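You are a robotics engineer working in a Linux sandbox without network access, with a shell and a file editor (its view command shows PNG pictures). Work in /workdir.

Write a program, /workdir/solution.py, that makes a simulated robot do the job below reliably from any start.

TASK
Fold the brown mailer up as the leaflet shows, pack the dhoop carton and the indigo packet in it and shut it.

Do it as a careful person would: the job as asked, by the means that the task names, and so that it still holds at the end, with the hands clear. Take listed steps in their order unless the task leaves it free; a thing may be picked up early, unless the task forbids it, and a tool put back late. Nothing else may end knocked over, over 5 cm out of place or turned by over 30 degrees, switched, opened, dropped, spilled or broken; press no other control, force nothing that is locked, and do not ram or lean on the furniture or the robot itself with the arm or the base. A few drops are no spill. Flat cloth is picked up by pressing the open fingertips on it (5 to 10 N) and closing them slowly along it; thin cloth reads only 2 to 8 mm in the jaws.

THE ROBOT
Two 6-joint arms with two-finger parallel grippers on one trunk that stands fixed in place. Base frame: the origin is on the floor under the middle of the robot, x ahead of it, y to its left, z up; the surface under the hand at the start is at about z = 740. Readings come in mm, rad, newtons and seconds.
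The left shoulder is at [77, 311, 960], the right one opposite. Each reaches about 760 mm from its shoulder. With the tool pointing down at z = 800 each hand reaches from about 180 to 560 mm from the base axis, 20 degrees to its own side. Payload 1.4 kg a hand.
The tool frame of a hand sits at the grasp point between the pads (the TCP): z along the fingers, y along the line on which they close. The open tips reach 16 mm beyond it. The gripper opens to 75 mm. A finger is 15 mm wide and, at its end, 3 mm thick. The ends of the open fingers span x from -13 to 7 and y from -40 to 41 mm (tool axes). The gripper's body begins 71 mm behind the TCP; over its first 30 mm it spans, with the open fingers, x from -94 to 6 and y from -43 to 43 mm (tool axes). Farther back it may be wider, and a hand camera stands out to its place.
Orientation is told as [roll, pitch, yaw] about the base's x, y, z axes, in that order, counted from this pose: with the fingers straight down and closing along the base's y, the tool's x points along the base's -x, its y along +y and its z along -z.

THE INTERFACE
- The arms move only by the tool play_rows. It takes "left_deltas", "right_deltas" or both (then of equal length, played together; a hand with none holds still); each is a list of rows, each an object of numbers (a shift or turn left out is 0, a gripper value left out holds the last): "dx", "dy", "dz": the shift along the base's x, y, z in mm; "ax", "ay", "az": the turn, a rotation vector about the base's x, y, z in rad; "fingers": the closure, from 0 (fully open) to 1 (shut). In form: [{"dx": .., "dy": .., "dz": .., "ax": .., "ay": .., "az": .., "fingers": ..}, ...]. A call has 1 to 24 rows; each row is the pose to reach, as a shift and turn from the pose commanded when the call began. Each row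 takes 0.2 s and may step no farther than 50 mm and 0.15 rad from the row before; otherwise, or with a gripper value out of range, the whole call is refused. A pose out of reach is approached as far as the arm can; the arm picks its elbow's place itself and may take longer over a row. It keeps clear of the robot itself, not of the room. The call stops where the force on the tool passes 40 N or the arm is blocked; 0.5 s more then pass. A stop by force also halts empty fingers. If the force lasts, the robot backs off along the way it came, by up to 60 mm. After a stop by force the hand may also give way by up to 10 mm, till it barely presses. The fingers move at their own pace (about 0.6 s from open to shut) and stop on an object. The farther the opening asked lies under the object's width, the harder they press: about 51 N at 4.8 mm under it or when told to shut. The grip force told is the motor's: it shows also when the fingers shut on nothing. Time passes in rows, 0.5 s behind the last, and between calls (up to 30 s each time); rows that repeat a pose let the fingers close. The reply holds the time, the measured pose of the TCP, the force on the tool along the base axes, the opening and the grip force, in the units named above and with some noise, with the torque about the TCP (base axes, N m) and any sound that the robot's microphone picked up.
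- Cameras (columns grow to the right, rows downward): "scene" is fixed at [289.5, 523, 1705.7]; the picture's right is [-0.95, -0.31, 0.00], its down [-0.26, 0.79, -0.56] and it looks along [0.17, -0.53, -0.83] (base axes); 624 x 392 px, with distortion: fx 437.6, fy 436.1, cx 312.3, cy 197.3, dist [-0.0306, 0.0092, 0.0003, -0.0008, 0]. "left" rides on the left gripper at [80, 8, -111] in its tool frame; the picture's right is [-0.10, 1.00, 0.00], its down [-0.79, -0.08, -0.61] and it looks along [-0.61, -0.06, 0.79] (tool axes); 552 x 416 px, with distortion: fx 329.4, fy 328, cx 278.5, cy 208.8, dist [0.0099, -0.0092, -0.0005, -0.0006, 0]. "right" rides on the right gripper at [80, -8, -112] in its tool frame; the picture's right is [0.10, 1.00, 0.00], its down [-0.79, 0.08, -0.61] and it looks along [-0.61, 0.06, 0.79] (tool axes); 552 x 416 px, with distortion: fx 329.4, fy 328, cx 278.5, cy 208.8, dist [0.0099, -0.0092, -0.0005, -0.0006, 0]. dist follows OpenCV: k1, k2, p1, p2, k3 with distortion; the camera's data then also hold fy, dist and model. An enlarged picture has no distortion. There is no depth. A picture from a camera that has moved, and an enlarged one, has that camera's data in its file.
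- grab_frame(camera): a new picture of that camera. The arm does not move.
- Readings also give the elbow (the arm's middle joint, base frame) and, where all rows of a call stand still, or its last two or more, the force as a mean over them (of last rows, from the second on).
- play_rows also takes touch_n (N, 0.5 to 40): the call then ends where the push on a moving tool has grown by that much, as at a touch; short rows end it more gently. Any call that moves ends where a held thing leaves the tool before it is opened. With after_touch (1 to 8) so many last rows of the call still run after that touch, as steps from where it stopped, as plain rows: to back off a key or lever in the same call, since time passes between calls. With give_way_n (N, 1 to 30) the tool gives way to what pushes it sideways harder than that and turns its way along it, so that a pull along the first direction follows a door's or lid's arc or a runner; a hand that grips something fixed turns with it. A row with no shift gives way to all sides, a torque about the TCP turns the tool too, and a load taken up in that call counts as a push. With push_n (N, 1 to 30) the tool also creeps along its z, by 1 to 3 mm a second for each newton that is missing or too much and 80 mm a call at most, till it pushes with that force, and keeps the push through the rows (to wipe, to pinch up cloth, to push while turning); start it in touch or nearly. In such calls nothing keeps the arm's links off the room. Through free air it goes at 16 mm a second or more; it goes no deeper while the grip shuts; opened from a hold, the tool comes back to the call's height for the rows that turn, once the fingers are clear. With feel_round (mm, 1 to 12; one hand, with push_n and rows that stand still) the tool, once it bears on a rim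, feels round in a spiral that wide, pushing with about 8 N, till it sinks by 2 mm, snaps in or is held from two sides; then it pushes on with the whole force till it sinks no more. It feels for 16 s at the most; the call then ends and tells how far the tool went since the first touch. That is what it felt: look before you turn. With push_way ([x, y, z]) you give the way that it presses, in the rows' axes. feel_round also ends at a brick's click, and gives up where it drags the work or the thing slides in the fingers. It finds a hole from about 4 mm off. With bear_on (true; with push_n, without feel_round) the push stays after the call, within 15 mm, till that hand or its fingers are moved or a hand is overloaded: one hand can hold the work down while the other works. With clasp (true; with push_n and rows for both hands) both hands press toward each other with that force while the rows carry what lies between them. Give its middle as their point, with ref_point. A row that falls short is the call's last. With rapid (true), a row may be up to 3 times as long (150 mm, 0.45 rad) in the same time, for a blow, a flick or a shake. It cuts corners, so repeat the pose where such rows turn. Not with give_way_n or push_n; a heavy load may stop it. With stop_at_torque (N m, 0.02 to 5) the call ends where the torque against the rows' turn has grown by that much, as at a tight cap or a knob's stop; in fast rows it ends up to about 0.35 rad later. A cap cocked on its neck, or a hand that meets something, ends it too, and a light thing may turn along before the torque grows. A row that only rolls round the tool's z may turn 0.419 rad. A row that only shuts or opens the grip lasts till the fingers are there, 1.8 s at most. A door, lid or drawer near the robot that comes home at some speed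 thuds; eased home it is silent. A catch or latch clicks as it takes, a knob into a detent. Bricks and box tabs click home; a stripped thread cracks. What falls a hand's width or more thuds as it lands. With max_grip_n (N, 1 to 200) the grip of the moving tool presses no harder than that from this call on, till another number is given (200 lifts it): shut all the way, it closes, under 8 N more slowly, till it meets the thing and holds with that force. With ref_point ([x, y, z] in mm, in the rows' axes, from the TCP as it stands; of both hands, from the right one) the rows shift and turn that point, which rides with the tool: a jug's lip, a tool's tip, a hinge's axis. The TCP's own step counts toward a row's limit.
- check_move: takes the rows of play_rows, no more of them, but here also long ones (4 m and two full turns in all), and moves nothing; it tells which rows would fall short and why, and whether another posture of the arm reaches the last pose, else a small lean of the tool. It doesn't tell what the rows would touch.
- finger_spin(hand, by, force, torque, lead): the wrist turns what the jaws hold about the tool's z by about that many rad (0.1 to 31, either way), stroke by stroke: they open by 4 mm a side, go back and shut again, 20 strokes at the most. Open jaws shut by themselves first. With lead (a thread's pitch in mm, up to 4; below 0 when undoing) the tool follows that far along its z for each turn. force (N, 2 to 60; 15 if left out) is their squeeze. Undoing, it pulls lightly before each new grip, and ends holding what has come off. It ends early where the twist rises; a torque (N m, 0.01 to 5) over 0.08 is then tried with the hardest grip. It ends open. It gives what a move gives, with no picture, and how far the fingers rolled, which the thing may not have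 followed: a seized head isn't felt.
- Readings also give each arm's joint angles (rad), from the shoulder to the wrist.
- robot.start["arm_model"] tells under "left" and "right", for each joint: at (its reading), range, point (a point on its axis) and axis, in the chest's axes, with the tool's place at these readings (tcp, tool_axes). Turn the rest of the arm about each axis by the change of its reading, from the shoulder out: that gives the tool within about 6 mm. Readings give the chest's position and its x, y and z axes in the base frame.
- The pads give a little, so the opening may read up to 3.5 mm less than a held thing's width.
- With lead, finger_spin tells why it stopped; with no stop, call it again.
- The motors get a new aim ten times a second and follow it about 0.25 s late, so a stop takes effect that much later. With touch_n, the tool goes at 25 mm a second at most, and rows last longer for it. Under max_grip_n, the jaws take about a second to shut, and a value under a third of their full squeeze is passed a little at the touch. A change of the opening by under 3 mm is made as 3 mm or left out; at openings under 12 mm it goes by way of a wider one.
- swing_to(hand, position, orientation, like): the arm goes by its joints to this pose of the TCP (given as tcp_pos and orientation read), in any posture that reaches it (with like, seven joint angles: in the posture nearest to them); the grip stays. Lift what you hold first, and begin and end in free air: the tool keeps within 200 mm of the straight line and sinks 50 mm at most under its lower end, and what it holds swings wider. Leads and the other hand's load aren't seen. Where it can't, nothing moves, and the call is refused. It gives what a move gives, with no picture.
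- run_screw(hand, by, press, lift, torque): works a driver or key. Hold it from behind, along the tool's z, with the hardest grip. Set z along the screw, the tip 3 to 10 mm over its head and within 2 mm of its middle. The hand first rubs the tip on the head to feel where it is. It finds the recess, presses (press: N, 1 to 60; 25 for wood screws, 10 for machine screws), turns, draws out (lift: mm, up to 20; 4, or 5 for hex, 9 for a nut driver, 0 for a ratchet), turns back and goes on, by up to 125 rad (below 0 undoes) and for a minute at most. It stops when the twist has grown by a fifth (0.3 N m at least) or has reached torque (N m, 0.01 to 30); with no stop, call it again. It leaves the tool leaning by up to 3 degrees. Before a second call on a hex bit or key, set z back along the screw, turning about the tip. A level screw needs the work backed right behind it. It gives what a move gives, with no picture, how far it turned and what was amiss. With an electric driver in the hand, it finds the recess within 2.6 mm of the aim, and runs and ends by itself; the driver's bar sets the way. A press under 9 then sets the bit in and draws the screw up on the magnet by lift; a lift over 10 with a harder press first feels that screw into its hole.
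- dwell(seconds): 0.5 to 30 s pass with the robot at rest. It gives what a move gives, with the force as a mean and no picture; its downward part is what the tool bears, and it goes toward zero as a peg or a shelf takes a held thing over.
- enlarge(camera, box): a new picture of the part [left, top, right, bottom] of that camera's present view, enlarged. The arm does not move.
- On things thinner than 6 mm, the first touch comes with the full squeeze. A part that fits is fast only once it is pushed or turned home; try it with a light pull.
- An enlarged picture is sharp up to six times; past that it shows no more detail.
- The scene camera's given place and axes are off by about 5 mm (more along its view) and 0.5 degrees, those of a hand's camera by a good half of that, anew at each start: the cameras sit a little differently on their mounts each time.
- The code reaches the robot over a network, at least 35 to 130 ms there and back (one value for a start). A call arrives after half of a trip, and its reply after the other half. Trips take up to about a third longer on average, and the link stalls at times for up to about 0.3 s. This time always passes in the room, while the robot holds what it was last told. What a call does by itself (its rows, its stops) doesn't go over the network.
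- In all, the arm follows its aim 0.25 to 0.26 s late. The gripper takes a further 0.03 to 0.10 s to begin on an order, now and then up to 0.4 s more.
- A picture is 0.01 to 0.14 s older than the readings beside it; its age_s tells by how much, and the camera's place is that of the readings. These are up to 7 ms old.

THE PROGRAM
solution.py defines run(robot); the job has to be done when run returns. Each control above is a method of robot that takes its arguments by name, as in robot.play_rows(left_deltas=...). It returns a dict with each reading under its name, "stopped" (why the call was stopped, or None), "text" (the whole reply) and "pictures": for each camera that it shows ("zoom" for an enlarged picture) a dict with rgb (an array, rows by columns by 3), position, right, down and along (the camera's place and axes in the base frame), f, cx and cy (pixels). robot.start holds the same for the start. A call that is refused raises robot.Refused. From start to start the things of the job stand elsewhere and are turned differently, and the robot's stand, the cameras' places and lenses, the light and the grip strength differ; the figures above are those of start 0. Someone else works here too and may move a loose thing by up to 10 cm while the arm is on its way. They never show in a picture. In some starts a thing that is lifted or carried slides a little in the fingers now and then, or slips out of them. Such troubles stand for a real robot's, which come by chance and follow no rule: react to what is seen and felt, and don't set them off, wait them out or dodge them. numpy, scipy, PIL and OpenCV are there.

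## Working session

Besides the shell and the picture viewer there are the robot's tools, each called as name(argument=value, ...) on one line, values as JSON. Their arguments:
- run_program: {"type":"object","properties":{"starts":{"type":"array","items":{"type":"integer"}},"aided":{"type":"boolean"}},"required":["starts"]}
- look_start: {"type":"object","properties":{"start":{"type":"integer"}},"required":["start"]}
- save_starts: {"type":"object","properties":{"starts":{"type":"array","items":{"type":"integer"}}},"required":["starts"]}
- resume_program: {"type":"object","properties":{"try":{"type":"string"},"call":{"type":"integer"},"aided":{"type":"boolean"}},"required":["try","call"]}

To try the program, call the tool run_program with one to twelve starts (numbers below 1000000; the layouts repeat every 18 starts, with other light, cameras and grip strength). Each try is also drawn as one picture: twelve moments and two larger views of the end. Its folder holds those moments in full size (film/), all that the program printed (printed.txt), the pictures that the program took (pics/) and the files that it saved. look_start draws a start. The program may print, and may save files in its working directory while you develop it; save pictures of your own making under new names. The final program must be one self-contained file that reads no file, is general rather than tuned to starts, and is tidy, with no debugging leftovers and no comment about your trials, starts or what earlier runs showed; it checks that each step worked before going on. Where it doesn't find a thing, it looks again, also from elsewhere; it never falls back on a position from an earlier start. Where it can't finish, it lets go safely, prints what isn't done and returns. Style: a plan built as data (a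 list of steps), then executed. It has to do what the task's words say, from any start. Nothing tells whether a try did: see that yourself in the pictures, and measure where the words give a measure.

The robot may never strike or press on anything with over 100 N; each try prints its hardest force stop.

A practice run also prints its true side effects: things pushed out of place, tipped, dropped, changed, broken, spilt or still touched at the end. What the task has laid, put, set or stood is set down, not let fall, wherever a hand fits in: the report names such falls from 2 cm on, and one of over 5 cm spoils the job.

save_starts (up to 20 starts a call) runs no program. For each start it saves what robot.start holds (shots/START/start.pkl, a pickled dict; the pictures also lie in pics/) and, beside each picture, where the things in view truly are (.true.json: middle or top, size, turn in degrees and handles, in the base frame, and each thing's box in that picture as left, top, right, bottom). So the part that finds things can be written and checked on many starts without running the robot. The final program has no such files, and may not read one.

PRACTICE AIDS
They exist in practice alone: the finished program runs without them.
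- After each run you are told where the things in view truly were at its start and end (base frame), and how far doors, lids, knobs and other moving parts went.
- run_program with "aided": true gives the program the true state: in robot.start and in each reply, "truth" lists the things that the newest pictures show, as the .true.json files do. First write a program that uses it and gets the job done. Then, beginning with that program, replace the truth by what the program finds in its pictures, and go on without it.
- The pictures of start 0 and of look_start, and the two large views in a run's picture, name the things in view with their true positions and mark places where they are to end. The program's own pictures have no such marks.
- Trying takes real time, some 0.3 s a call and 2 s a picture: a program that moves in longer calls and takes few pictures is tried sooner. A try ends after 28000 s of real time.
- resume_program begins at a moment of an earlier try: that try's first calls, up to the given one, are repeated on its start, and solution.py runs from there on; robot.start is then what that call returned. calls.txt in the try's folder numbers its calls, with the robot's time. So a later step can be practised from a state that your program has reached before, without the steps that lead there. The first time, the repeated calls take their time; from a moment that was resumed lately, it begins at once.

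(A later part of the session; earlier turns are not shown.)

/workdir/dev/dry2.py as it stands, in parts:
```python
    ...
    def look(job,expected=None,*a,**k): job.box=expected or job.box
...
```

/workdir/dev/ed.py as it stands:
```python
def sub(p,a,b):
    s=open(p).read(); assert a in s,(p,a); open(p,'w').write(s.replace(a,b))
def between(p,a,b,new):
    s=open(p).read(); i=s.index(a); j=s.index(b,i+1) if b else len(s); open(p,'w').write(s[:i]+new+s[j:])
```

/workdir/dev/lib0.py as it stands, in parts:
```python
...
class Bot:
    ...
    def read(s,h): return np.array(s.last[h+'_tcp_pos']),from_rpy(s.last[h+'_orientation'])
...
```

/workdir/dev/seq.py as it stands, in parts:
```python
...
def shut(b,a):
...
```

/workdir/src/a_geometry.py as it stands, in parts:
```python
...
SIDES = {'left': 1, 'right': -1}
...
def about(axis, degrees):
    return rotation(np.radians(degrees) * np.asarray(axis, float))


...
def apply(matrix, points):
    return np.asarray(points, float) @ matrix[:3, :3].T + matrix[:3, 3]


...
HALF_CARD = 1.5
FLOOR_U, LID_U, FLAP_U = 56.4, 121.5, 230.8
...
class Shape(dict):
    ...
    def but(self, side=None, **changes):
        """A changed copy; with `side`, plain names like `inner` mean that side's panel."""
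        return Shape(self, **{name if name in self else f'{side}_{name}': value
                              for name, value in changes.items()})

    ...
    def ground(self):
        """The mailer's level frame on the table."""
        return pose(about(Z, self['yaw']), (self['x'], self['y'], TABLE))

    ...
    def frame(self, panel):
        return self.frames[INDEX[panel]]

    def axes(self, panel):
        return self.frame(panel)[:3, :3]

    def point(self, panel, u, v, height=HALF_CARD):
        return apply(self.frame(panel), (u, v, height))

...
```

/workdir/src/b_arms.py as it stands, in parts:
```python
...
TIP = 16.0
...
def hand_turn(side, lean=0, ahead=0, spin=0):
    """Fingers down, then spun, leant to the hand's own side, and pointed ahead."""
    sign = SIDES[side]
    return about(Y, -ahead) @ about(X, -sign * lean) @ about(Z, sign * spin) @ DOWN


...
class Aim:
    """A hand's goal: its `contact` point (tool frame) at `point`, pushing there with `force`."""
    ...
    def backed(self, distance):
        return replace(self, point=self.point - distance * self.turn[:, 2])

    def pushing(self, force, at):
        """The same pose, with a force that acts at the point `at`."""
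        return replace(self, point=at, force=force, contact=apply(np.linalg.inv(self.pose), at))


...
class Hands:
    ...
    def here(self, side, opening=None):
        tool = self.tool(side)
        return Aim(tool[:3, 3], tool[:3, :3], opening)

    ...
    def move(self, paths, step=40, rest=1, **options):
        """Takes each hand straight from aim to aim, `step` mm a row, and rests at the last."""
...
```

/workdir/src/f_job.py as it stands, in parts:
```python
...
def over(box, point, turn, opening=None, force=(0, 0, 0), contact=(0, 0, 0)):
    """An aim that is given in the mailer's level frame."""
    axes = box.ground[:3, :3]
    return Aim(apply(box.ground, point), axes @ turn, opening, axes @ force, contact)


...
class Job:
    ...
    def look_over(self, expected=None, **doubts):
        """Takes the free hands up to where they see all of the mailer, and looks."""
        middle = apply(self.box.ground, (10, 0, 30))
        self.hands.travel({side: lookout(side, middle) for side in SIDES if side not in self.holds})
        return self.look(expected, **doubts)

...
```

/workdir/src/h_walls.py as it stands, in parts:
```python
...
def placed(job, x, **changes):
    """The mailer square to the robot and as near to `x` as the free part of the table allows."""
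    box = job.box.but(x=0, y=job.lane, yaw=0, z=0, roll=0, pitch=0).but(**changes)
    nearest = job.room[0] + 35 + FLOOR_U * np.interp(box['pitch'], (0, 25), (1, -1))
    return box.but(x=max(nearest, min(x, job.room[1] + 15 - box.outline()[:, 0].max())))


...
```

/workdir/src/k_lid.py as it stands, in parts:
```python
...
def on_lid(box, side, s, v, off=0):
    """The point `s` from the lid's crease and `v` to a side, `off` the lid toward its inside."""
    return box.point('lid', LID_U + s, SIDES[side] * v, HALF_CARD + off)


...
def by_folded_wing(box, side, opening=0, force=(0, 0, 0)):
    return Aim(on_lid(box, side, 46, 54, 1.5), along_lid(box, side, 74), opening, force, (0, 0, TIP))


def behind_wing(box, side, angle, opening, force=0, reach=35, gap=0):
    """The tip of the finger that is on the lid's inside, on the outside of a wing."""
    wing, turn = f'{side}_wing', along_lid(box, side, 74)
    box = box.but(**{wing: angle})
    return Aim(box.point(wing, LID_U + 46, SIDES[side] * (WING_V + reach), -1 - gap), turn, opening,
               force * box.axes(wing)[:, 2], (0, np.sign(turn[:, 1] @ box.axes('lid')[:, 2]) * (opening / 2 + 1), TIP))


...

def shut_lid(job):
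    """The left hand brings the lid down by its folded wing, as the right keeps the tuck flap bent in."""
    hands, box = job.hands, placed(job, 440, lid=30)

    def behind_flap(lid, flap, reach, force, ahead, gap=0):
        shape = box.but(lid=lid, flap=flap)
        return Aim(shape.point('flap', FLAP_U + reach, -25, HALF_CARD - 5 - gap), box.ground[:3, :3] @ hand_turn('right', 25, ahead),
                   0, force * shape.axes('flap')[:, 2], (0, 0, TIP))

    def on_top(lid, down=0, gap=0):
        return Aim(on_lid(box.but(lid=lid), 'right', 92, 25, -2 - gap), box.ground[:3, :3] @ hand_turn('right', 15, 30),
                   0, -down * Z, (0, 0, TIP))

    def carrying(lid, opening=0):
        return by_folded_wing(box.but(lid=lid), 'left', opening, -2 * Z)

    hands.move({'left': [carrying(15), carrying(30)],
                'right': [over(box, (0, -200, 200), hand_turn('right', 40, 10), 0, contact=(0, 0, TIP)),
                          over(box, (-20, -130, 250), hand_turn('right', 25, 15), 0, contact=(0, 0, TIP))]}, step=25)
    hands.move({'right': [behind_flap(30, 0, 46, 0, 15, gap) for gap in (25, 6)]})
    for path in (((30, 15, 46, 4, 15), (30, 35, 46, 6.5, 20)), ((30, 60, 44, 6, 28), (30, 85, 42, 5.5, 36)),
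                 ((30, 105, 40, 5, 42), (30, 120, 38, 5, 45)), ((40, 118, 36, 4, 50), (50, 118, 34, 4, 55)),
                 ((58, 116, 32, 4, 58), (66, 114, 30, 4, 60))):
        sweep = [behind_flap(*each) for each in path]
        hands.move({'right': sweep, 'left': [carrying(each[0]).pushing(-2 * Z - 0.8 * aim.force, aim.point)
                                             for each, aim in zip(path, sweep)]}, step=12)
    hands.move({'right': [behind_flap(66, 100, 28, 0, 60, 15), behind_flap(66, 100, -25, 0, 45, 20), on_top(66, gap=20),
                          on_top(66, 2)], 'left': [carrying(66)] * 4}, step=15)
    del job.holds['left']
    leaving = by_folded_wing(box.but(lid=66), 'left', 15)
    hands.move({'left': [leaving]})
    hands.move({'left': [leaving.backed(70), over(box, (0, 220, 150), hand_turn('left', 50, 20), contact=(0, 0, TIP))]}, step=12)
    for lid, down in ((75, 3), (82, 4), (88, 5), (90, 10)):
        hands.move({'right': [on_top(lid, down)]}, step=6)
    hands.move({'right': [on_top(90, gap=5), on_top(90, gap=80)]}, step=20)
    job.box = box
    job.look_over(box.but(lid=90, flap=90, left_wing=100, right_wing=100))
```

```bash
cd /workdir; W=200 ./lg 068 XXX | head -100
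```

```text
### runs/068_start5
== fold the wings call 310 t=580 real 0
   spy  390,-2,-0 y1.7 p0 r-0 L=-38 lfe=90 lo=90 lt=87 li=92 rbe=90 ro=90 rt=89 ri=91
    mv 312 fold_wings r [97, -138, 134] e [-2, 1, -1] F [-2, 0, 0] w59.8 g0
   spy  390,-2,-0 y1.7 p0 r0 B=89 L=-38 lt=87 li=92 rfe=90 rbe=90 ro=90 rt=89 ri=91
    mv 314 fold_wings r [91, -70, 114] e [-4, -2, -4] F [6, -3, -2] w59.8 g0
   spy  393,3,2 y0.6 p-2 r2 B=90 L=-27 lt=87 li=92 rfe=90 rbe=90 ro=90 rt=89 ri=91
    mv 316 fold_wings r [84, -70, 130] e [-1, -2, 6] F [4, -1, 0] w2.3 g58
   spy  391,2,2 y0.6 p-0 r2 B=91 L=2 lfe=90 lt=87 rfe=90 rbe=90 ro=90 rt=89 ri=91
    mv 318 fold_wings r [50, -70, 133] e [-1, 0, 7] F [1, -1, 3] w2.3 g58
   spy  392,2,2 y0.2 p-0 r1 B=91 L=2 lbe=90 lt=87 rfe=90 rbe=90 rw=-2 ro=90 rt=89 ri=91
    mv 320 fold_wings/fold_wing l [104, 163, 114] e [-1, 1, -2] F [-2, 0, 0] w54.6 g0
   spy  391,2,2 y0.4 p-0 r1 B=91 L=2 lbe=90 lo=90 lt=87 rfe=90 rbe=90 rw=-2 ro=90 rt=89 ri=91
    mv 322 fold_wings/fold_wing l [101, 119, 114] e [2, 2, -2] F [4, 2, 0] w54.6 g0
   spy  388,-1,2 y3.0 p-0 r1 L=4 lfe=90 lbe=90 lw=36 lo=90 lt=87 li=92 rbe=90 rw=2 ro=90 rt=89 ri=91
    mv 324 fold_wings/fold_wing l [56, 109, 108] e [12, 10, -5] F [5, 4, -2] w54.6 g0 r [50, -69, 133] e [-11, 1, 3] F [-2, -3, 3] w2.3 g58
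   spy  392,1,2 y1.2 p0 r1 B=91 L=3 lfe=90 lbe=90 lw=119 lo=90 lt=87 li=92 rbe=90 rt=89 ri=91
    mv 326 fold_wings/fold_wing l [52, 70, 109] e [-3, 7, -10] F [1, 3, -2] w51.7 g0 r [50, -69, 133] e [5, -5, 4] F [-1, -2, 1] w2.3 g57
   spy  397,0,1 y-0.1 p-0 r1 B=91 L=4 lfe=90 lbe=90 lw=149 lo=90 lt=87 li=92 rbe=90 rt=89 ri=91
    mv 328 fold_wings/fold_wing l [54, 57, 108] e [-5, 6, -7] F [-2, 2, 1] w24.1 g0 r [53, -71, 132] e [4, -3, 5] F [1, -1, 1] w2.3 g58
   spy  393,-2,1 y2.3 p-0 r1 B=91 L=4 lfe=90 lbe=90 lw=172 lo=90 lt=87 li=92 rbe=90 rw=2 rt=89 ri=91
    mv 330 fold_wings/fold_wing l [50, 58, 108] e [-2, 3, -5] F [-2, 2, 0] w4.8 g58
   spy  394,-4,1 y3.4 p-0 r0 B=91 L=3 lbe=90 lw=172 lo=90 lt=87 li=92 rbe=90 ro=90 rt=89 ri=91
    mv 332 fold_wings r [51, -71, 129] e [-2, -2, -1] F [-1, 0, 0] w36.3 g0
   spy  395,-4,1 y3.5 p-0 r0 B=91 L=3 lfe=90 lbe=90 lw=172 lo=90 lt=87 li=92 rbe=90 ro=90 rt=89
    mv 334 fold_wings r [51, -155, 153] e [0, 1, 1] F [1, -1, -1] w36.3 g0
   spy  395,-4,1 y4.0 p-0 r1 F=89 B=91 L=3 lfe=90 lbe=90 lw=172 lo=90 lt=87 li=92 rbe=90 rt=89
    mv 336 fold_wings/fold_wing r [103, -161, 116] e [-2, 1, 0] F [-1, 0, 1] w55.2 g0
   spy  395,-4,1 y4.0 p-0 r0 B=91 L=3 lfe=90 lbe=90 lw=172 lo=90 lt=87 li=92 rbe=90 rw=2 ro=90 rt=89
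    mv 338 fold_wings/fold_wing r [98, -116, 112] e [-1, 2, -4] F [2, -2, 2] w55.2 g0
   spy  389,-6,0 y2.3 p-1 r0 B=91 L=2 lfe=90 lbe=90 lw=172 lo=90 lt=87 li=92 rbe=90 rw=59 ro=90 rt=89 ri=91
    mv 340 fold_wings/fold_wing r [53, -105, 110] e [8, -6, -4] F [2, 0, 0] w55.2 g0 l [47, 56, 108] e [-14, 0, -7] F [-2, 2, -1] w4.8 g58
   spy  391,-7,-0 y2.9 p-2 r-0 B=91 lfe=90 lbe=90 lw=172 lo=90 lt=87 li=92 rbe=90 rw=129 ro=90 rt=89 ri=91
    mv 342 fold_wings/fold_wing r [52, -68, 113] e [-2, -6, -5] F [-1, -2, 0] w52.3 g0 l [46, 54, 109] e [3, 6, -5] F [1, 3, 0] w4.8 g58
   spy  397,-7,0 y5.6 p-1 r0 B=91 lbe=90 lw=172 lo=90 lt=87 li=92 rfe=90 rbe=90 rw=150 ro=90 rt=89 ri=91
    mv 344 fold_wings/fold_wing r [53, -56, 111] e [-5, -5, -3] F [2, -2, -2] w23.7 g1 l [49, 56, 109] e [1, 4, -4] F [0, 1, 0] w4.8 g58
   spy  393,-5,1 y2.2 p-1 r0 B=91 L=2 lfe=90 lbe=90 lw=172 lo=90 lt=87 li=92 rbe=90 rw=172 ro=90 rt=89 ri=91
    mv 346 fold_wings/fold_wing r [51, -58, 111] e [-2, -4, -1] F [-2, -2, 0] w5.9 g58
   spy wait 393,-4,1 y1.7 p-1 r0 B=91 L=2 lfe=90 lbe=90 lw=172 lo=90 lt=87 li=92 rbe=90 rw=172 ro=90 rt=89 ri=91
   spy  395,-6,1 y3.4 p-1 r0 B=91 lfe=90 lbe=90 lw=172 lo=90 lt=87 li=92 rbe=90 rw=103 ro=90 rt=89 ri=91
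    mv 350 fold_wings r [37, -147, 110] e [-1, 1, -1] F [-2, 2, 1] w60.5 g0
== shut the lid call 350 t=632 real 129
   spy  435,-13,1 y1.1 p0 r-1 F=90 B=91 L=26 lfe=90 lbe=90 lw=172 lo=90 lt=87 li=92 rw=103 rt=89 ri=91
    mv 352 shut_lid l [78, 49, 101] e [-1, -2, 7] F [1, 0, 2] w4.8 g58 r [20, -131, 245] e [-1, 2, -5] F [0, 0, 0] w0.0 g45
   spy  435,-12,1 y1.2 p0 r-1 F=90 B=91 L=26 T=2 lfe=90 lbe=90 lw=172 lo=90 lt=87 li=92 rw=103 rt=89 ri=91
    mv 354 shut_lid r [35, -27, 205] e [-2, 2, -2] F [3, 1, 1] w0.0 g44
   spy  435,-12,0 y0.6 p-0 r0 F=90 B=91 L=27 T=51 lfe=90 lbe=90 lw=172 lo=90 lt=87 li=92 rfe=90 rw=103 rt=89
    mv 356 shut_lid r [3, -30, 173] e [25, 11, 16] F [6, 1, 4] w0.0 g44 l [79, 49, 101] e [-14, -2, -17] F [-1, 0, -1] w4.8 g58
   spy  435,-13,0 y0.6 p-0 r-0 F=90 B=91 L=28 T=94 lfe=90 lbe=90 lw=172 lo=90 lt=87 li=92 rfe=90 rw=103 rt=89
    mv 358 shut_lid r [9, -31, 141] e [4, 13, 12] F [4, 3, 3] w0.0 g45 l [76, 46, 101] e [5, 6, -14] F [0, 0, -2] w4.8 g58
   spy  442,-11,0 y3.9 p0 r-0 F=90 B=91 L=28 T=112 lfe=90 lbe=90 lw=172 lo=90 lt=87 li=92 rfe=90 rw=103 rt=89
    mv 360 shut_lid r [27, -32, 131] e [-13, 8, 0] F [-3, 0, 2] w0.0 g45 l [79, 48, 101] e [19, 10, -3] F [3, 0, 0] w4.8 g58
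   spy  445,-10,1 y4.6 p-0 r-1 F=90 B=91 L=48 T=110 lfe=90 lbe=90 lw=172 lo=90 lt=87 li=92 rfe=90 rw=103 rt=89
    mv 362 shut_lid r [13, -29, 109] e [-11, 6, -5] F [-2, 0, 2] w0.0 g44 l [71, 51, 92] e [22, 10, 7] F [4, 0, 2] w4.8 g58
   spy  446,-11,4 y4.0 p0 r-2 F=90 B=91 L=65 T=105 lfe=90 lbe=90 lw=172 lo=90 lt=87 li=92 rfe=90 rw=103 rt=89
    mv 364 shut_lid r [3, -29, 87] e [-13, 3, -9] F [-3, 0, 2] w0.0 g44 l [67, 51, 82] e [26, 10, 13] F [4, 0, 2] w4.8 g58
   spy  445,-10,3 y4.0 p0 r-2 F=89 B=91 L=65 T=105 lfe=90 lbe=90 lw=172 lo=90 lt=87 li=92 rfe=90 rw=103 rt=89
    mv 366 shut_lid r [27, -25, 113] e [13, 8, 15] F [1, 0, 2] w0.0 g44 l [66, 52, 82] e [6, 1, 11] F [0, 0, 2] w4.8 g58
   spy  443,-10,-0 y3.0 p0 r0 F=89 B=91 L=63 T=105 lfe=90 lbe=90 lw=156 lo=90 lt=87 li=92 rfe=90 rw=103 rt=89
    mv 368 shut_lid l [65, 51, 82] e [0, 2, -2] F [-1, 1, -1] w14.7 g0
   spy  449,75,-0 y50.2 p-0 r0 F=89 L=30 T=60 lbe=90 lw=104 lo=90 lt=87 li=92 rfe=90 rw=103 ro=90 rt=89 ri=91
    mv 371 shut_lid l [57, 215, 149] e [0, -1, -1] F [-2, 0, -1] w14.7 g0
   spy  449,75,-0 y50.2 p-0 r-0 F=89 L=30 T=60 lfe=90 lbe=90 lw=104 lo=90 lt=87 rfe=90 rw=103 ro=90 rt=89 ri=91
    mv 373 shut_lid r [2, -36, 80] e [-2, 0, 1] F [-3, -3, 0] w0.0 g45
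   spy  449,75,-0 y50.2 p-0 r-0 F=89 L=30 T=60 lfe=90 lbe=90 lw=104 lo=90 lt=87 rfe=90 rw=103 ro=90 rt=89 ri=91
    mv 375 shut_lid r [-3, -39, 66] e [0, 0, 1] F [0, 0, 1] w0.0 g45
   spy  449,75,-0 y50.2 p-0 r-0 F=89 L=30 T=60 lfe=90 lbe=90 lw=104 lo=90 lt=87 rfe=90 rw=103 ro=90 rt=89 ri=91
    mv 377 shut_lid r [-8, -42, 53] e [0, 0, 2] F [0, 0, 1] w0.0 g45
   spy  449,75,-0 y50.2 p-0 r-0 F=89 B=91 L=30 T=60 lfe=90 lbe=90 lw=104 lo=90 lt=87 li=92 rfe=90 rt=89 ri=91
    mv 379 shut_lid r [-28, -56, 30] e [0, 2, 1] F [0, 0, 0] w0.0 g44
   spy  449,75,-0 y50.2 p-0 r-0 F=89 B=91 L=30 T=60 lbe=90 lw=104 lo=90 lt=87 li=92 rfe=90 rw=103 rt=89 ri=91
    mv 381 shut_lid r [11, -27, 144] e [-1, 1, -5] F [0, 0, -2] w0.0 g44
   spy  449,75,-0 y50.2 p-0 r-0 F=89 B=91 L=30 T=60 lfe=90 lbe=90 lw=104 lo=90 lt=87 li=92 rw=103 rt=89 ri=91
    mv 383 shut_lid l [-32, 91, 194] e [0, 1, -1] F [-2, 0, -1] w74.5 g0 r [-32, -87, 196] e [-1, 2, 1] F [-2, 0, 0] w75.0 g0
 look 385 shut_lid q0.60 n296 err[2.1 2.9 0.8] 449,75,-0 y50.2 p-0 r-0 F=89(-7) B=91 L=30(+58) T=60(+30) lfe=90(+3) lbe=90(+4) lw=104(-6) lo=90 lt=87 li=92 rw=103(-3) ro=90 rt=89 ri=91
end real 217
```

```bash
cd /workdir; tail -42 dev/seq.py | cut -c1-260; ls runs/068_start5/film
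```

```text
    h='right'
    b.do('a',right=[LH(a(L=-34),h,.2,back=72,ps=76),LH(a(L=-34),h,.2,ps=70)],hold=1); b.see('at',(h,'scene'),[h])
    b.do('b',right=[LH(a(L=-25),h,1)],hold=3); b.see('grip',('scene',),[h])
    b.do('c',right=[LH(a(L=L),h,1,(0,0,-1)) for L in(-15,-5,5)],hold=1); b.see('up',('scene',),[h])
def flap(b,a):
    h='left'; H=lambda w:at(LH(w['ang'],'right',1,A(0,0,-.5)-.6*w['F']),w['p'])
    b.do('a',left=[TF(a,h,0,55,r=50,v=150,gap=20),TF(a,h,0,55,gap=15)],hold=1); b.see('at',(h,'scene'))
    for P in(((0,55,1),(20,55,5),(45,55,5)),((70,55,5),(95,55,4),(120,52,4)),((140,38,3),(160,24,1))):
        W=[TF(a,h,*x) for x in P]; b.do('b',left=W,right=[H(w) for w in W],v=12,hold=1); b.see('s',('scene',))
    W=[TF(a,h,178,0,gap=1.5)]; b.do('c',left=W,right=[H(w) for w in W],hold=4); b.see('pinch',(h,'scene')); b.r.dwell(seconds=14)
    b.do('d',left=[TF(a,h,*x) for x in((150,40),(125,55),(100,60))]+[TF(a,h,100,60,gap=20),TF(a,h,100,60,gap=30,v=160)],v=15,hold=1); b.see('rel',(h,'scene'))
def wing(b,a,h,H):
    b.do('a',**{h:[WF(a,h,0,55,r=80,gap=20),WF(a,h,0,55,gap=15)]},hold=1); b.see('at',(h,'scene'))
    for P in(((0,55,1),(20,55,3.5),(45,55,3.5)),((70,55,3),(95,55,3),(120,52,3)),((140,38,2),(160,24,1))):
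        W=[WF(a,h,*x) for x in P]; b.do('b',**{h:W,OTH[h]:[at(H(w['ang'],-.6*w['F']),w['p']) for w in W]},v=12,hold=1); b.see('s',('scene',))
    b.do('c',**{h:[WP(a(**{h[0]+'w':178}),h)]},hold=4); b.see('pinch',(h,'scene'))
def WP(g,h,F=None,f=1,back=0): T=LT(g,h,74); return wp(LP(g,h,46,54,1.5)-back*T[:,2],T,f,F,ang=g)
def wingL(b,a):
    wing(b,a,'left',lambda g,F:LH(g,'right',1,F))
def wingR(b,a):
    b.do('z',right=[LH(a(),'right',.5)],hold=2); b.do('z',right=[LH(a(),'right',.5,back=90)]); b.see('free',('scene',))
    wing(b,a,'right',lambda g,F:WP(g,'left',F)); b.r.dwell(seconds=12)
    b.do('d',right=[WF(a,'right',*x) for x in((150,40),(125,55),(100,60))]+[WF(a,'right',100,60,gap=20),WF(a,'right',100,60,gap=70)],v=15,hold=1); b.see('rel',('right','scene'))
def GF(a,L,T,r,F,fwd,gap=0,v=25):
    g=a(L=L,T=T); s,c=sc(T); d=5+gap
    return wp(LP(g,'right',109.3+r*c+d*s,v,r*s-d*c),ori('right',25,fwd),1,F*frames(g)['tuck flap'][0][:,2],ang=g)
def shut(b,a):
    b.ang.update({'tuck flap':9,'right lid wing':103,'back wall':90}); b.grab('scene'); w=WP(a(),'left'); o,M=b.o,b.M; b.centre()
    if not b.dry: b.log('pinch',b.M.T@(o+M@w['p']-b.o)-w['p'])
    b.o=A(440,-10,740); b.M=Rz(0)
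    b.do('a',left=[WP(a(L=L),'left',(0,0,-2)) for L in(15,30)],right=[wp((0,-200,200),ori('right',40,10),1),wp((-20,-130,250),ori('right',25,15),1)],hold=1,v=25); b.see('30',('scene',))
    b.do('b',right=[GF(a,30,9,46,0,15,gap=25),GF(a,30,9,46,0,15,gap=6)],hold=1); b.see('at',('right','scene'))
    for P in(((30,15,46,4,15),(30,35,46,6.5,20)),((30,60,44,6,28),(30,85,42,5.5,36)),((30,105,40,5,42),(30,120,38,5,45)),((40,118,36,4,50),(50,118,34,4,55)),((58,116,32,4,58),(66,114,30,4,60))):
        W=[GF(a,*x) for x in P]; b.do('c',right=W,left=[at(WP(w['ang'],'left',A(0,0,-2)-.8*w['F']),w['p']) for w in W],v=12,hold=1); b.see('s',('scene',))
    b.see('in',('left','right'))
def home(b,a):
    TP=lambda L,F=0,gap=0,fwd=30:wp(LP(g:=a(L=L),'right',92,25,-2-gap),ori('right',15,fwd),1,(0,0,-F),ang=g)
    b.do('d',right=[GF(a,66,100,28,0,60,gap=15),GF(a,66,100,-25,0,45,gap=20),TP(66,0,20),TP(66,2)],left=[WP(a(),'left',(0,0,-2))]*4,v=15,hold=1); b.see('top',('scene',))
    b.do('e',left=[WP(a(),'left',f=.8)],hold=1); b.do('e',left=[WP(a(),'left',f=.8,back=70),wp((0,220,150),ori('left',50,20),.8)],v=12,hold=1); b.see('out',('left','scene'))
    for L,F in((75,3),(82,4),(88,5),(90,10),(90,20)): b.do('f',right=[TP(L,F)],v=6,hold=1); b.see('p',('scene',),['right'])
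    b.do('g',right=[TP(90,0,5),TP(90,0,80)],v=20,hold=5); b.see('off',('left','right','scene')); b.r.dwell(seconds=20); b.see('later',('scene',))
def run(robot): drive(robot,[clasp,pitch,front,back,over,earsL,earsR,pressR,riseL,rollL,seatL,riseR,rollR,seatR,clear,lidup,flap,wingL,wingR,shut,home,end])
00_0s.png
01_81s.png
02_206s.png
03_337s.png
04_586s.png
05_602s.png
06_613s.png
07_638s.png
08_652s.png
09_661s.png
10_666s.png
11_672s.png
```

View /workdir/runs/068_start5/film.png

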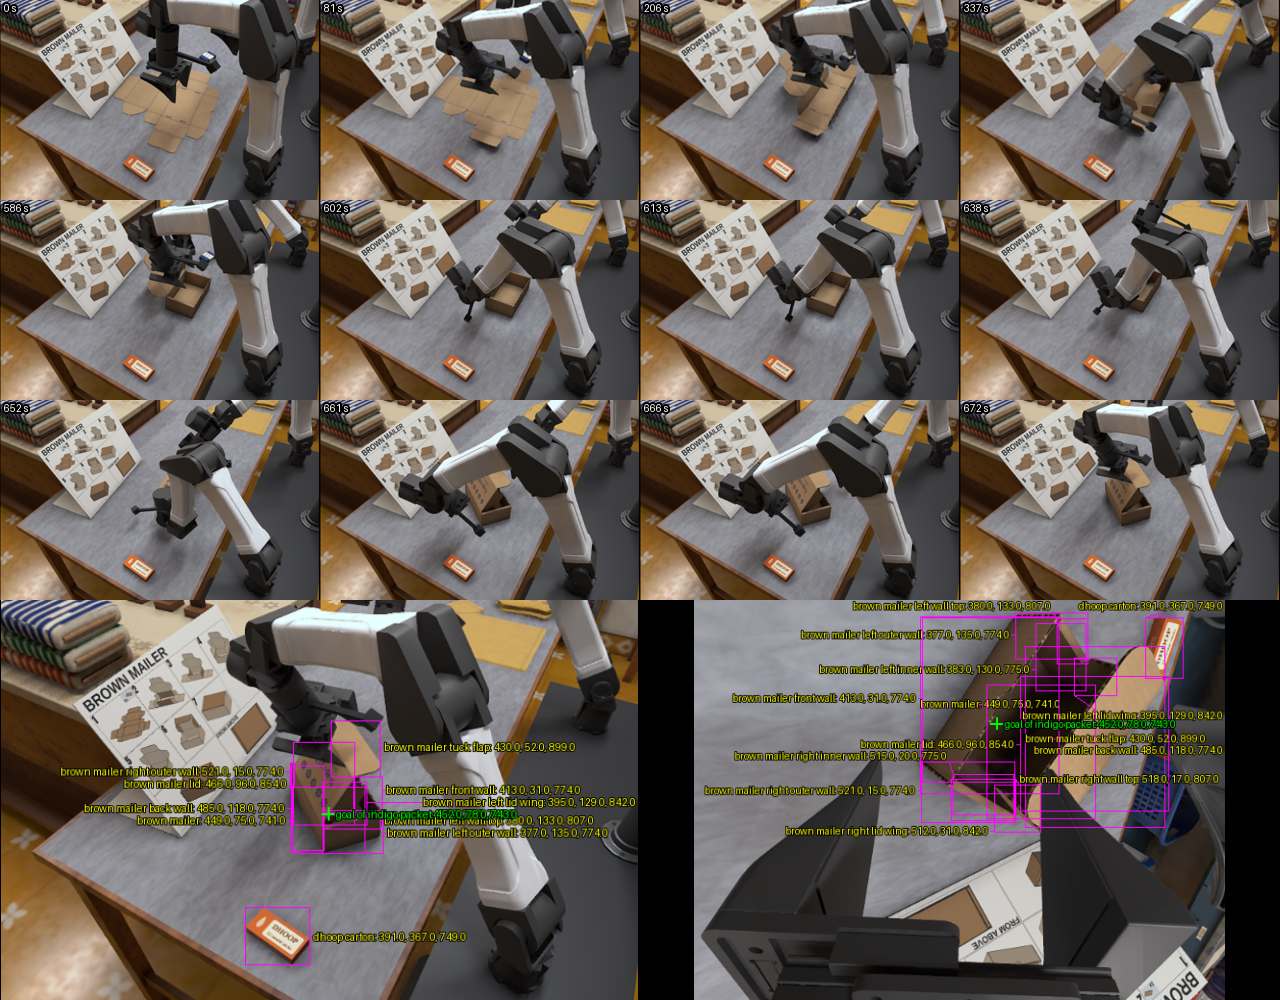

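```bash
cd /workdir
cat src/c_*.py
```

```text
# ---------------------------------------------------------------------------------------------------
# Seeing the mailer
# ---------------------------------------------------------------------------------------------------

BLANK_CORNER, BLANK_CELL = vec(-125, -232), 0.5


def blank_map():
    """The panel at each spot of the flat blank, -1 beside it."""
    labels = np.full((930, 840), -1, np.int16)
    for index, panel in enumerate(PANELS.values()):
        cv2.fillPoly(labels, [np.round((panel.outline - BLANK_CORNER) / BLANK_CELL).astype(np.int32)], index)
    return labels


def blank_edges():
    """Rows of points on the panels' edges: panel, u, v, outward direction, and the crease there or -1."""
    rows = []
    for name, panel in PANELS.items():
        outline = np.array(panel.outline, float)
        middle = outline.mean(axis=0)
        joined = [other for other in CREASES if name in (other, PANELS[other].parent)]
        for a, b in zip(outline, np.roll(outline, -1, axis=0)):
            length = np.linalg.norm(b - a)
            normal = vec(b[1] - a[1], a[0] - b[0]) / length
            normal *= np.sign(normal @ (a - middle))
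            on = [INDEX[other] for other in joined
                  if np.abs(([a, b] - vec(*PANELS[other].crease)) @ PANELS[other].outward).max() < 0.1]
            count = int(length / 5)
            for k in range(count):
                rows.append((INDEX[name], *(a + (b - a) * (k + 0.5) / count), *normal, on[0] if on else -1))
    return np.array(rows)


BLANK_MAP, BLANK_EDGES = blank_map(), blank_edges()


def ramp(values, low, high):
    return np.clip((values - low) / (high - low), 0, 1)


def sample(image, pixels, outside=0):
    flat = pixels.reshape(len(pixels), -1, 2).astype(np.float32)
    return cv2.remap(image, flat, None, cv2.INTER_LINEAR, borderValue=outside).reshape(pixels.shape[:-1])


def camera_pose(picture):
    axes = np.column_stack([picture['right'], picture['down'], picture['along']])
    return pose(Rotation.from_matrix(axes).as_matrix(), picture['position'])


class View:
    """A picture without distortion or colour cast, its camera's pose, and what the robot hides in it."""

    def __init__(self, picture, camera, robot_parts):
        self.camera = camera
        self.focal = vec(picture['f'], picture.get('fy', picture['f']))
        self.centre = vec(picture['cx'], picture['cy'])
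        lens = np.vstack([np.column_stack([np.diag(self.focal), self.centre]), Z])
        rgb = cv2.undistort(picture['rgb'], lens, np.array(picture.get('dist', [0.0] * 5)))
        rgb = cv2.GaussianBlur(rgb.astype(np.float32), (0, 0), 0.7)
        self.hidden = self.robot_mask(rgb, robot_parts)
        self.rgb = rgb = rgb / self.colour_cast(rgb)
        red, green, blue = np.moveaxis(rgb, 2, 0)
        self.light = np.log(red + green + 10)
        self.warmth = red - blue
        saturation = self.warmth / (red + blue + 6)
        hue = (green - blue) / np.maximum(self.warmth, 1)
        self.card = (ramp(saturation, 0.1, 0.2) * ramp(saturation, 0.66, 0.56)
                     * ramp(hue, 0.3, 0.38) * ramp(hue, 0.8, 0.7))
        grid = np.stack(np.meshgrid(np.arange(3, rgb.shape[1], 6), np.arange(3, rgb.shape[0], 6)), -1).reshape(-1, 2)
        grid = grid[self.hidden[grid[:, 1], grid[:, 0]] == 0]
        self.grid = self.rays(grid), self.card[grid[:, 1], grid[:, 0]], self.light[grid[:, 1], grid[:, 0]]

    def robot_mask(self, rgb, parts):
        mask = np.zeros(rgb.shape[:2], np.float32)
        for part in parts:
            pixels, depth = self.project(part)
            if depth.min() > 5:
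                cv2.fillConvexPoly(mask, cv2.convexHull(pixels.clip(-5000, 5000).astype(np.int32)), 1)
        near = cv2.dilate(mask, np.ones((31, 31)))
        black = (rgb.max(axis=2) < 70) & (np.ptp(rgb, axis=2) < 12)
        return cv2.dilate(np.maximum(mask, near * black), np.ones((7, 7)))

    def colour_cast(self, rgb):
        """The tint of the grey table."""
        colours = rgb[::4, ::4][self.hidden[::4, ::4] == 0]
        grey = colours[(np.ptp(colours, axis=1) < 0.3 * colours.max(axis=1)) & (colours[:, 0] < 1.12 * colours[:, 2])
                       & (colours.min(axis=1) > 50) & (colours.max(axis=1) < 235)]
        if len(grey) < 200:
            return np.ones(3, np.float32)
        return np.median(grey / grey.mean(axis=1, keepdims=True), axis=0)

    def project(self, points):
        local = (points - self.camera[:3, 3]) @ self.camera[:3, :3]
        return local[:, :2] / np.maximum(local[:, 2:], 1) * self.focal + self.centre, local[:, 2]

    def rays(self, pixels):
        return np.column_stack([(pixels - self.centre) / self.focal, np.ones(len(pixels))])

    def on_level(self, pixels, height):
        rays = self.rays(pixels) @ self.camera[:3, :3].T
        return self.camera[:3, 3] + rays * (height - self.camera[2, 3]) / np.minimum(rays[:, 2:], -0.01)

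    def panels_hit(self, shape, rays):
        """The nearest panel along each ray, or -1."""
        seen_from = np.linalg.inv(shape.frames) @ self.camera
        eyes, ways = seen_from[:, :3, 3:], seen_from[:, :3, :3] @ rays.T
        faces = np.where(eyes[:, 2] > HALF_CARD, 2 * HALF_CARD, 0)
        depth = (faces - eyes[:, 2]) / np.where(np.abs(ways[:, 2]) < 1e-6, 1e-6, ways[:, 2])
        u, v = (((eyes[:, k] + depth * ways[:, k] - BLANK_CORNER[k]) / BLANK_CELL + 0.5)
                .clip(0, BLANK_MAP.shape[1 - k] - 1).astype(int) for k in (0, 1))
        depth[(BLANK_MAP[v, u] != np.arange(len(PANELS))[:, None]) | (depth < 0)] = np.inf
        return np.where(np.isfinite(depth.min(axis=0)), depth.argmin(axis=0), -1)

    def shades(self, shape):
        """The panel under each grid point, and the mean brightness of each panel."""
        rays, card, light = self.grid
        panels = self.panels_hit(shape, rays)
        sums, counts = (np.bincount(panels + 1, values, len(PANELS) + 1)[1:] for values in (card * light, card))
        return panels, np.where(counts > 2, sums / (counts + 1e-6), np.nan)

    def mismatch(self, shape):
        """How many grid points the shape leaves unexplained: card beside it, or no even card on it."""
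        _, card, light = self.grid
        panels, shades = self.shades(shape)
        uneven = np.nan_to_num(np.minimum(((light - shades[panels]) / 0.35) ** 2, 1), nan=0.5)
        return np.where(panels < 0, card, 1 - card + 0.6 * card * uneven).sum()


class Edges:
    """The edges of a shape that should show in a view, and how strongly the picture has one nearby."""

    def __init__(self, view, shape, reach):
        self.view = view
        self.panel, crease = BLANK_EDGES[:, [0, 5]].T.astype(int)
        outward = np.column_stack([BLANK_EDGES[:, 3:5], np.zeros(len(crease))])
        facings = np.sign((np.linalg.inv(shape.frames) @ view.camera[:, 3])[:, 2] - HALF_CARD)
        faces, facing = shape.frames[:, :3, 2] * facings[:, None], facings[self.panel]
        folds = np.array([0] + [shape[name] for name in CREASES] + [0])[crease].clip(-110, 110)
        mitre = facing * HALF_CARD * np.tan(np.radians(folds) / 2)
        self.local = np.column_stack([BLANK_EDGES[:, 1:3], HALF_CARD * (1 + facing)]) - outward * mitre[:, None]

        pixels, depth = view.project(self.points(shape))
        along, out = (view.project(self.points(shape, way))[0] - pixels for way in (np.cross(outward, Z), outward))
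        along /= np.linalg.norm(along, axis=1, keepdims=True) + 1e-9
        normal = along[:, ::-1] * (1, -1)
        normal *= np.sign((normal * out).sum(axis=1, keepdims=True))
        inside, outside = (view.panels_hit(shape, view.rays(pixels + k * normal)) for k in (-2.5, 3.5))
        shades = view.shades(shape)[1]
        contrast = np.nan_to_num(shades[self.panel] - shades[outside])
        contrast[(faces[self.panel] * faces[outside]).sum(axis=1) > 0.88] = 0
        shows = ((depth > 30) & (inside == self.panel) & ((outside < 0) | (np.abs(contrast) > 0.15))
                 & (sample(view.hidden, pixels[:, None] + normal[:, None] * [[-4], [0], [4]], 1).max(axis=1) < 0.1))

        self.panel, self.local = self.panel[shows], self.local[shows]
        self.pixels, self.normal = pixels[shows], normal[shows]
        self.offsets = np.arange(-reach, reach + 0.1, 0.5)
        self.strength = np.zeros((0, len(self.offsets)))
        if shows.any():
            self.strength = self.edge_strength(along[shows], outside[shows] < 0, np.sign(contrast[shows]))

    def points(self, shape, shift=0):
        frames = shape.frames[self.panel]
        return np.einsum('nij,nj->ni', frames[:, :3, :3], self.local + shift) + frames[:, :3, 3]

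    def edge_strength(self, along, outline, polarity):
        def profile(image, shift):
            line = self.pixels[:, None] + self.normal[:, None] * (self.offsets + shift)[:, None]
            return sum(sample(image, line + k * along[:, None]) for k in (-1.5, 0, 1.5)) / 3

        view = self.view
        card_in, card_out = profile(view.card, -3), profile(view.card, 4)
        warmth = (profile(view.warmth, -1) - profile(view.warmth, 1)) / (np.abs(profile(view.warmth, -3)) + 10)
        light = (profile(view.light, -1) - profile(view.light, 1)) * polarity[:, None]
        strength = np.where(outline[:, None], 2 * warmth * (1 - card_out), 4 * light * card_out) * card_in
        clear = 1 - np.maximum(profile(view.hidden, -3), profile(view.hidden, 3))
        return np.tanh(np.maximum(strength, 0)) * clear

    def positions(self, shape):
        """How far along its normal each point has moved in the picture."""
        return ((self.view.project(self.points(shape))[0] - self.pixels) * self.normal).sum(axis=1)

    def match(self, shape, spread):
        """For each point, the way to the likeliest edge in the picture, and that edge's strength."""
        positions = self.positions(shape)
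        peaks = (self.strength >= np.roll(self.strength, 1, 1)) & (self.strength > np.roll(self.strength, -1, 1))
        peaks[:, [0, -1]] = False
        score = self.strength * peaks / (1 + ((self.offsets - positions[:, None]) / (2 * spread)) ** 2)
        rows, best = np.arange(len(score)), score.argmax(axis=1).clip(1, len(self.offsets) - 2)
        before, at, after = (self.strength[rows, best + k] for k in (-1, 0, 1))
        fine = 0.25 * np.clip((before - after) / np.minimum(before - 2 * at + after, -1e-6), -1, 1)
        return self.offsets[best] + fine - positions, at * peaks[rows, best] * (at > 0.15)

    def camera_slopes(self, shape):
        """The points' motion along their normals for a shift and a turn of the camera."""
        points = self.points(shape)
        pixels = self.view.project(points)[0]
        shift = np.column_stack([((self.view.project(points - axis * 0.1)[0] - pixels) * self.normal).sum(axis=1) * 10
                                 for axis in (X, Y, Z)])
        return np.hstack([shift, np.cross(points - self.view.camera[:3, 3], shift)])


def scan_table(views, shape, reach):
    """The shape, shifted by up to `reach` and turned, where it explains the pictures best."""
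    shifts = np.arange(-reach, reach + 1, 40)
    trials = (shape.but(x=shape['x'] + x, y=shape['y'] + y, yaw=shape['yaw'] + yaw)
              for x, y, yaw in product(shifts, shifts, range(-40, 41, 20)))
    return min(trials, key=lambda trial: sum(view.mismatch(trial) for view in views))


def search_shape(views, shape, expected, doubts, scales):
    """Coarse fit: tries steps in each value of the shape for as long as they explain more of the pictures."""
    def cost(trial):
        straying = sum(np.log1p(((trial[name] - expected[name]) / doubt) ** 2) for name, doubt in doubts.items())
        return sum(view.mismatch(trial) for view in views) + 1.5 * straying

    loose = [name for name, doubt in doubts.items() if doubt > 2]
    moves = [{name: 0.5 if name in ('yaw', 'roll') else 1} for name in loose]
    moves += [{PANELS[name].parent: 1, name: -1} for name in loose if name in PANELS and PANELS[name].parent in loose]
    best = cost(shape)
    for scale, move, sign in product(scales, moves, (1, -1)):
        for _ in range(4):
            trial = shape.but(**{name: shape[name] + sign * scale * share for name, share in move.items()})
            if (value := cost(trial)) >= best:
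                break
            shape, best = trial, value
    return shape, best


@dataclass
class Fit:
    shape: Shape
    quality: float             # the share of the expected edge points that were found
    seen: np.ndarray           # the number of edge points found on each panel
    information: np.ndarray    # what the pictures alone tell about the values that were fitted


def fit_edges(views, shape, expected, doubts, camera_doubt):
    """Fine fit of the shape's values named in `doubts`, and of each view's camera pose, to the edges."""
    names, given = list(doubts), [view.camera for view in views]
    prior = np.r_[[doubts[name] for name in names], np.tile(camera_doubt, len(views))] ** -2.0
    for reach, spread in ((16, 6), (10, 3), (6, 1.5), (4, 0.8)):
        all_edges = [Edges(view, shape, reach) for view in views]
        for _ in range(3):
            trials = [shape.but(**{name: shape[name] + 0.01}) for name in names]
            information, pull = np.zeros((len(prior),) * 2), np.zeros(len(prior))
            found = []
            for k, edges in enumerate(all_edges):
                ways, strength = edges.match(shape, spread)
                positions = edges.positions(shape)
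                slopes = np.zeros((len(ways), len(prior)))
                for column, trial in enumerate(trials):
                    slopes[:, column] = (edges.positions(trial) - positions) * 100
                slopes[:, len(names) + 6 * k:][:, :6] = edges.camera_slopes(shape)
                weights = strength / (1 + (ways / spread) ** 2) / (2 * spread) ** 2
                information += slopes.T @ (slopes * weights[:, None])
                pull += slopes.T @ (weights * ways)
                found.append(edges.panel[(strength > 0) & (np.abs(ways) < 2)])
            strayed = np.concatenate([[shape[name] - expected[name] for name in names],
                                      *(difference(view.camera, camera) for view, camera in zip(views, given))])
            step = np.linalg.solve(information + np.diag(prior), pull - prior * strayed)
            shape = shape.but(**{name: shape[name] + change for name, change in zip(names, step)})
            for view, twist in zip(views, step[len(names):].reshape(-1, 6)):
                view.camera = nudged(view.camera, twist)
    seen = np.bincount(np.concatenate(found), minlength=len(PANELS))
    return Fit(shape, seen.sum() / (10 + sum(len(edges.panel) for edges in all_edges)), seen, information)
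```

```bash
cd /workdir; python3 - <<'E'
exec(open('dev/ed.py').read())
p='src/k_lid.py'
sub(p,"on_lid(box, side, 46, 54, 1.5)","on_lid(box, side, 58, 56, 1.5)")
sub(p,"LID_U + 46, SIDES","LID_U + 58, SIDES")
between(p,'def shut_lid',None,'''def shut_lid(job):
    """The left hand brings the lid down by its folded wing, as the right keeps the tuck flap bent in.
    Once the flap is behind the front wall, the right hand takes over."""
    hands, box = job.hands, placed(job, 440, lid=30)

    def behind_flap(lid, flap, reach, force, ahead, gap=0):
        shape = box.but(lid=lid, flap=flap)
        return Aim(shape.point('flap', FLAP_U + reach, -25, HALF_CARD - 5 - gap),
                   box.ground[:3, :3] @ hand_turn('right', 25, ahead), 0, force * shape.axes('flap')[:, 2], (0, 0, TIP))

    def on_top(lid, s, force=0, gap=0):
        shape = box.but(lid=lid)
        return Aim(on_lid(shape, 'right', s, 5, -2 - gap), box.ground[:3, :3] @ hand_turn('right', 15, 15), 0,
                   force * (shape.axes('lid')[:, 2] - Z) / 2, (0, 0, TIP))

    def carrying(lid):
        tool = box.but(lid=lid).frame('lid') @ hold
        return Aim(tool[:3, 3], tool[:3, :3], 0, -2 * Z)

    hands.move({'left': [by_folded_wing(box.but(lid=lid), 'left', 0, -2 * Z) for lid in (15, 30)],
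                'right': [over(box, (0, -200, 200), hand_turn('right', 40, 10), 0, contact=(0, 0, TIP)),
                          over(box, (-20, -130, 250), hand_turn('right', 25, 15), 0, contact=(0, 0, TIP))]}, step=25, rest=3)
    job.look(box, flap=15)
    box = job.box
    hold = np.linalg.inv(box.frame('lid')) @ hands.tool('left')
    hands.move({'right': [behind_flap(box['lid'], box['flap'], 46, 0, 15, gap) for gap in (25, 6)]})
    for path in (((30, 15, 46, 4, 15), (30, 35, 46, 6.5, 20)), ((30, 60, 44, 6, 28), (30, 85, 42, 5.5, 36)),
                 ((30, 105, 40, 5, 42), (30, 118, 38, 5.5, 45)), ((40, 118, 36, 5.5, 50), (50, 118, 34, 5.5, 55)),
                 ((58, 116, 32, 5.5, 58), (67, 114, 30, 5.5, 60))):
        sweep = [behind_flap(*each) for each in path]
        hands.move({'right': sweep, 'left': [carrying(each[0]).pushing(-2 * Z - 0.8 * aim.force, aim.point)
                                             for each, aim in zip(path, sweep)]}, step=12)
    hands.move({'right': [behind_flap(67, 100, 28, 0, 60, 15), behind_flap(67, 100, -30, 0, 45, 20), on_top(67, 70, gap=30),
                          on_top(67, 26, gap=12)], 'left': [carrying(67)] * 4}, step=15)
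    hands.move({'right': [on_top(67, 26, 7)]}, step=6)
    del job.holds['left']
    hands.move({'left': [hands.here('left')]}, step=10)
    leaving = hands.here('left', 22)
    leaving = Aim(apply(leaving.pose, TIP * Z), about(box.ground[:3, 0], -12) @ leaving.turn, 22, contact=TIP * Z)
    hands.move({'left': [leaving]}, step=5, rest=2)
    hands.move({'left': [leaving.backed(70), over(box, (0, 220, 150), hand_turn('left', 50, 20), contact=TIP * Z)]}, step=12)
    for lid, force in ((75, 11), (83, 15), (90, 20)):
        hands.move({'right': [on_top(lid, 26, force)]}, step=6)
    hands.move({'right': [on_top(90, 26, gap=25), on_top(90, 92, gap=25)]}, step=20, rest=0)
    hands.move({'right': [on_top(90, 92), on_top(90, 92, 10)]}, step=6, rest=3)
    hands.move({'right': [on_top(90, 92, gap=5), on_top(90, 92, gap=80)]}, step=20)
    job.look_over(box.but(lid=90, flap=90, left_wing=100, right_wing=100))


''')
E
./b "runs/057:wings" spy=2 moves=1 in=shut_lid; OMP_NUM_THREADS=1 python3 dev/dry2.py 5 | tail -20
```

```text
resume runs/057_start5 310 fold the wings
--- 5: 41 calls 
  fold the wings: [lim rj4 3]
  shut the lid: [lim lj4 0] [IK l -19]
```

```bash
cd /workdir; sed -i 's/about(box.ground\[:3, 0\], -12)/about(box.ground[:3, 0], 12)/' src/k_lid.py; ./b "runs/057:wings" spy=2 moves=1 in=shut_lid; OMP_NUM_THREADS=1 python3 dev/dry2.py 5 | tail -20
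```

```text
resume runs/057_start5 310 fold the wings
--- 5: 40 calls 
  fold the wings: [lim rj4 3]
  shut the lid: [lim lj4 3]
```

resume_program(try="runs/057_start5", call=310, aided=true)

```text
start 5: the program ran to its end; ended at 682 s after 64 calls; force stops 0; side effects: none; picture: runs/069_start5/film.png
truly, at the start (base frame, mm): brown mailer middle [393.0, 37.0, 741.0], turned -84.0 degrees; dhoop carton middle [391.0, 367.0, 749.0], turned 173.0 degrees; brown mailer inside top [397.0, 37.0, 743.0], turned -84.0 degrees; indigo packet middle [427.0, -303.0, 751.0], turned -109.0 degrees; brown mailer left wall top middle [376.0, 198.0, 741.0], turned to 0.0 degrees (shut 90.0, open 0.0); brown mailer left inner wall middle [373.0, 233.0, 741.0], turned to 0.0 degrees (shut 90.0, open 0.0); brown mailer left outer wall middle [380.0, 162.0, 741.0], turned to -0.0 degrees (shut 90.0, open 0.0); brown mailer left front ear middle [294.0, 142.0, 741.0], turned to -0.0 degrees (shut 90.0, open 0.0); brown mailer right front ear middle [317.0, -86.0, 741.0], turned to -0.0 degrees (shut 90.0, open 0.0); brown mailer left back ear middle [468.0, 160.0, 741.0], turned to 0.0 degrees (shut 90.0, open 0.0); brown mailer front wall middle [304.0, 28.0, 741.0], turned to 0.0 degrees (shut 90.0, open 0.0); brown mailer right outer wall middle [406.0, -88.0, 741.0], turned to -0.0 degrees (shut 90.0, open 0.0); brown mailer right wall top middle [409.0, -124.0, 741.0], turned to 0.0 degrees (shut 90.0, open 0.0); brown mailer right inner wall middle [413.0, -159.0, 741.0], turned to 0.0 degrees (shut 90.0, open 0.0); brown mailer back wall middle [481.0, 46.0, 741.0], turned to -0.0 degrees (shut 90.0, open 0.0); brown mailer left lid wing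 middle [558.0, 161.0, 741.0], turned to 0.0 degrees (shut 90.0, open 0.0)
truly, at the end (base frame, mm): brown mailer middle [326.0, -16.0, 741.0], turned -97.0 degrees; dhoop carton middle [391.0, 367.0, 749.0], turned 173.0 degrees; indigo packet middle [427.0, -303.0, 751.0], turned -109.0 degrees; brown mailer left lid wing middle [337.0, 60.0, 834.0], turned to 103.1 degrees (shut 90.0, open 0.0); brown mailer right lid wing middle [319.0, -92.0, 834.0], turned to 102.9 degrees (shut 90.0, open 0.0); brown mailer lid middle [346.0, -19.0, 849.0], turned to 38.0 degrees (shut 90.0, open 0.0); brown mailer left wall top middle [337.0, 73.0, 807.0], turned to 86.8 degrees (shut 90.0, open 0.0); brown mailer tuck flap middle [284.0, -11.0, 887.0], turned to 59.7 degrees (shut 90.0, open 0.0); brown mailer right wall top middle [315.0, -106.0, 807.0], turned to 88.4 degrees (shut 90.0, open 0.0); brown mailer left outer wall middle [337.0, 77.0, 774.0], turned to 89.6 degrees (shut 90.0, open 0.0); brown mailer left inner wall middle [336.0, 70.0, 775.0], turned to 92.6 degrees (shut 90.0, open 0.0); brown mailer back wall middle [381.0, -23.0, 774.0], turned to 91.2 degrees (shut 90.0, open 0.0); brown mailer right outer wall middle [315.0, -109.0, 774.0], turned to 89.6 degrees (shut 90.0, open 0.0); brown mailer front wall middle [270.0, -9.0, 774.0], turned to 89.5 degrees (shut 90.0, open 0.0); mailer leaflet middle [780.0, 82.0, 873.0], turned -85.0 degrees
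truly, parts that move: brown mailer left wall top turns from 90 (shut) to 0 (open) degrees: 0 at the start, 0 to 87.1 on the way, 86.8 at the end; brown mailer left inner wall turns from 90 (shut) to 0 (open) degrees: 0 at the start, 0 to 92.6 on the way, 92.6 at the end; brown mailer left outer wall turns from 90 (shut) to 0 (open) degrees: -0 at the start, -0 to 89.6 on the way, 89.6 at the end; brown mailer left front ear turns from 90 (shut) to 0 (open) degrees: -0 at the start, -0 to 89.5 on the way, 89.5 at the end; brown mailer right front ear turns from 90 (shut) to 0 (open) degrees: -0 at the start, -0 to 89.5 on the way, 89.5 at the end; brown mailer left back ear turns from 90 (shut) to 0 (open) degrees: 0 at the start, 0 to 89.5 on the way, 89.5 at the end; brown mailer front wall turns from 90 (shut) to 0 (open) degrees: 0 at the start, 0 to 89.5 on the way, 89.5 at the end; brown mailer right outer wall turns from 90 (shut) to 0 (open) degrees: -0 at the start, -0 to 89.6 on the way, 89.6 at the end
```

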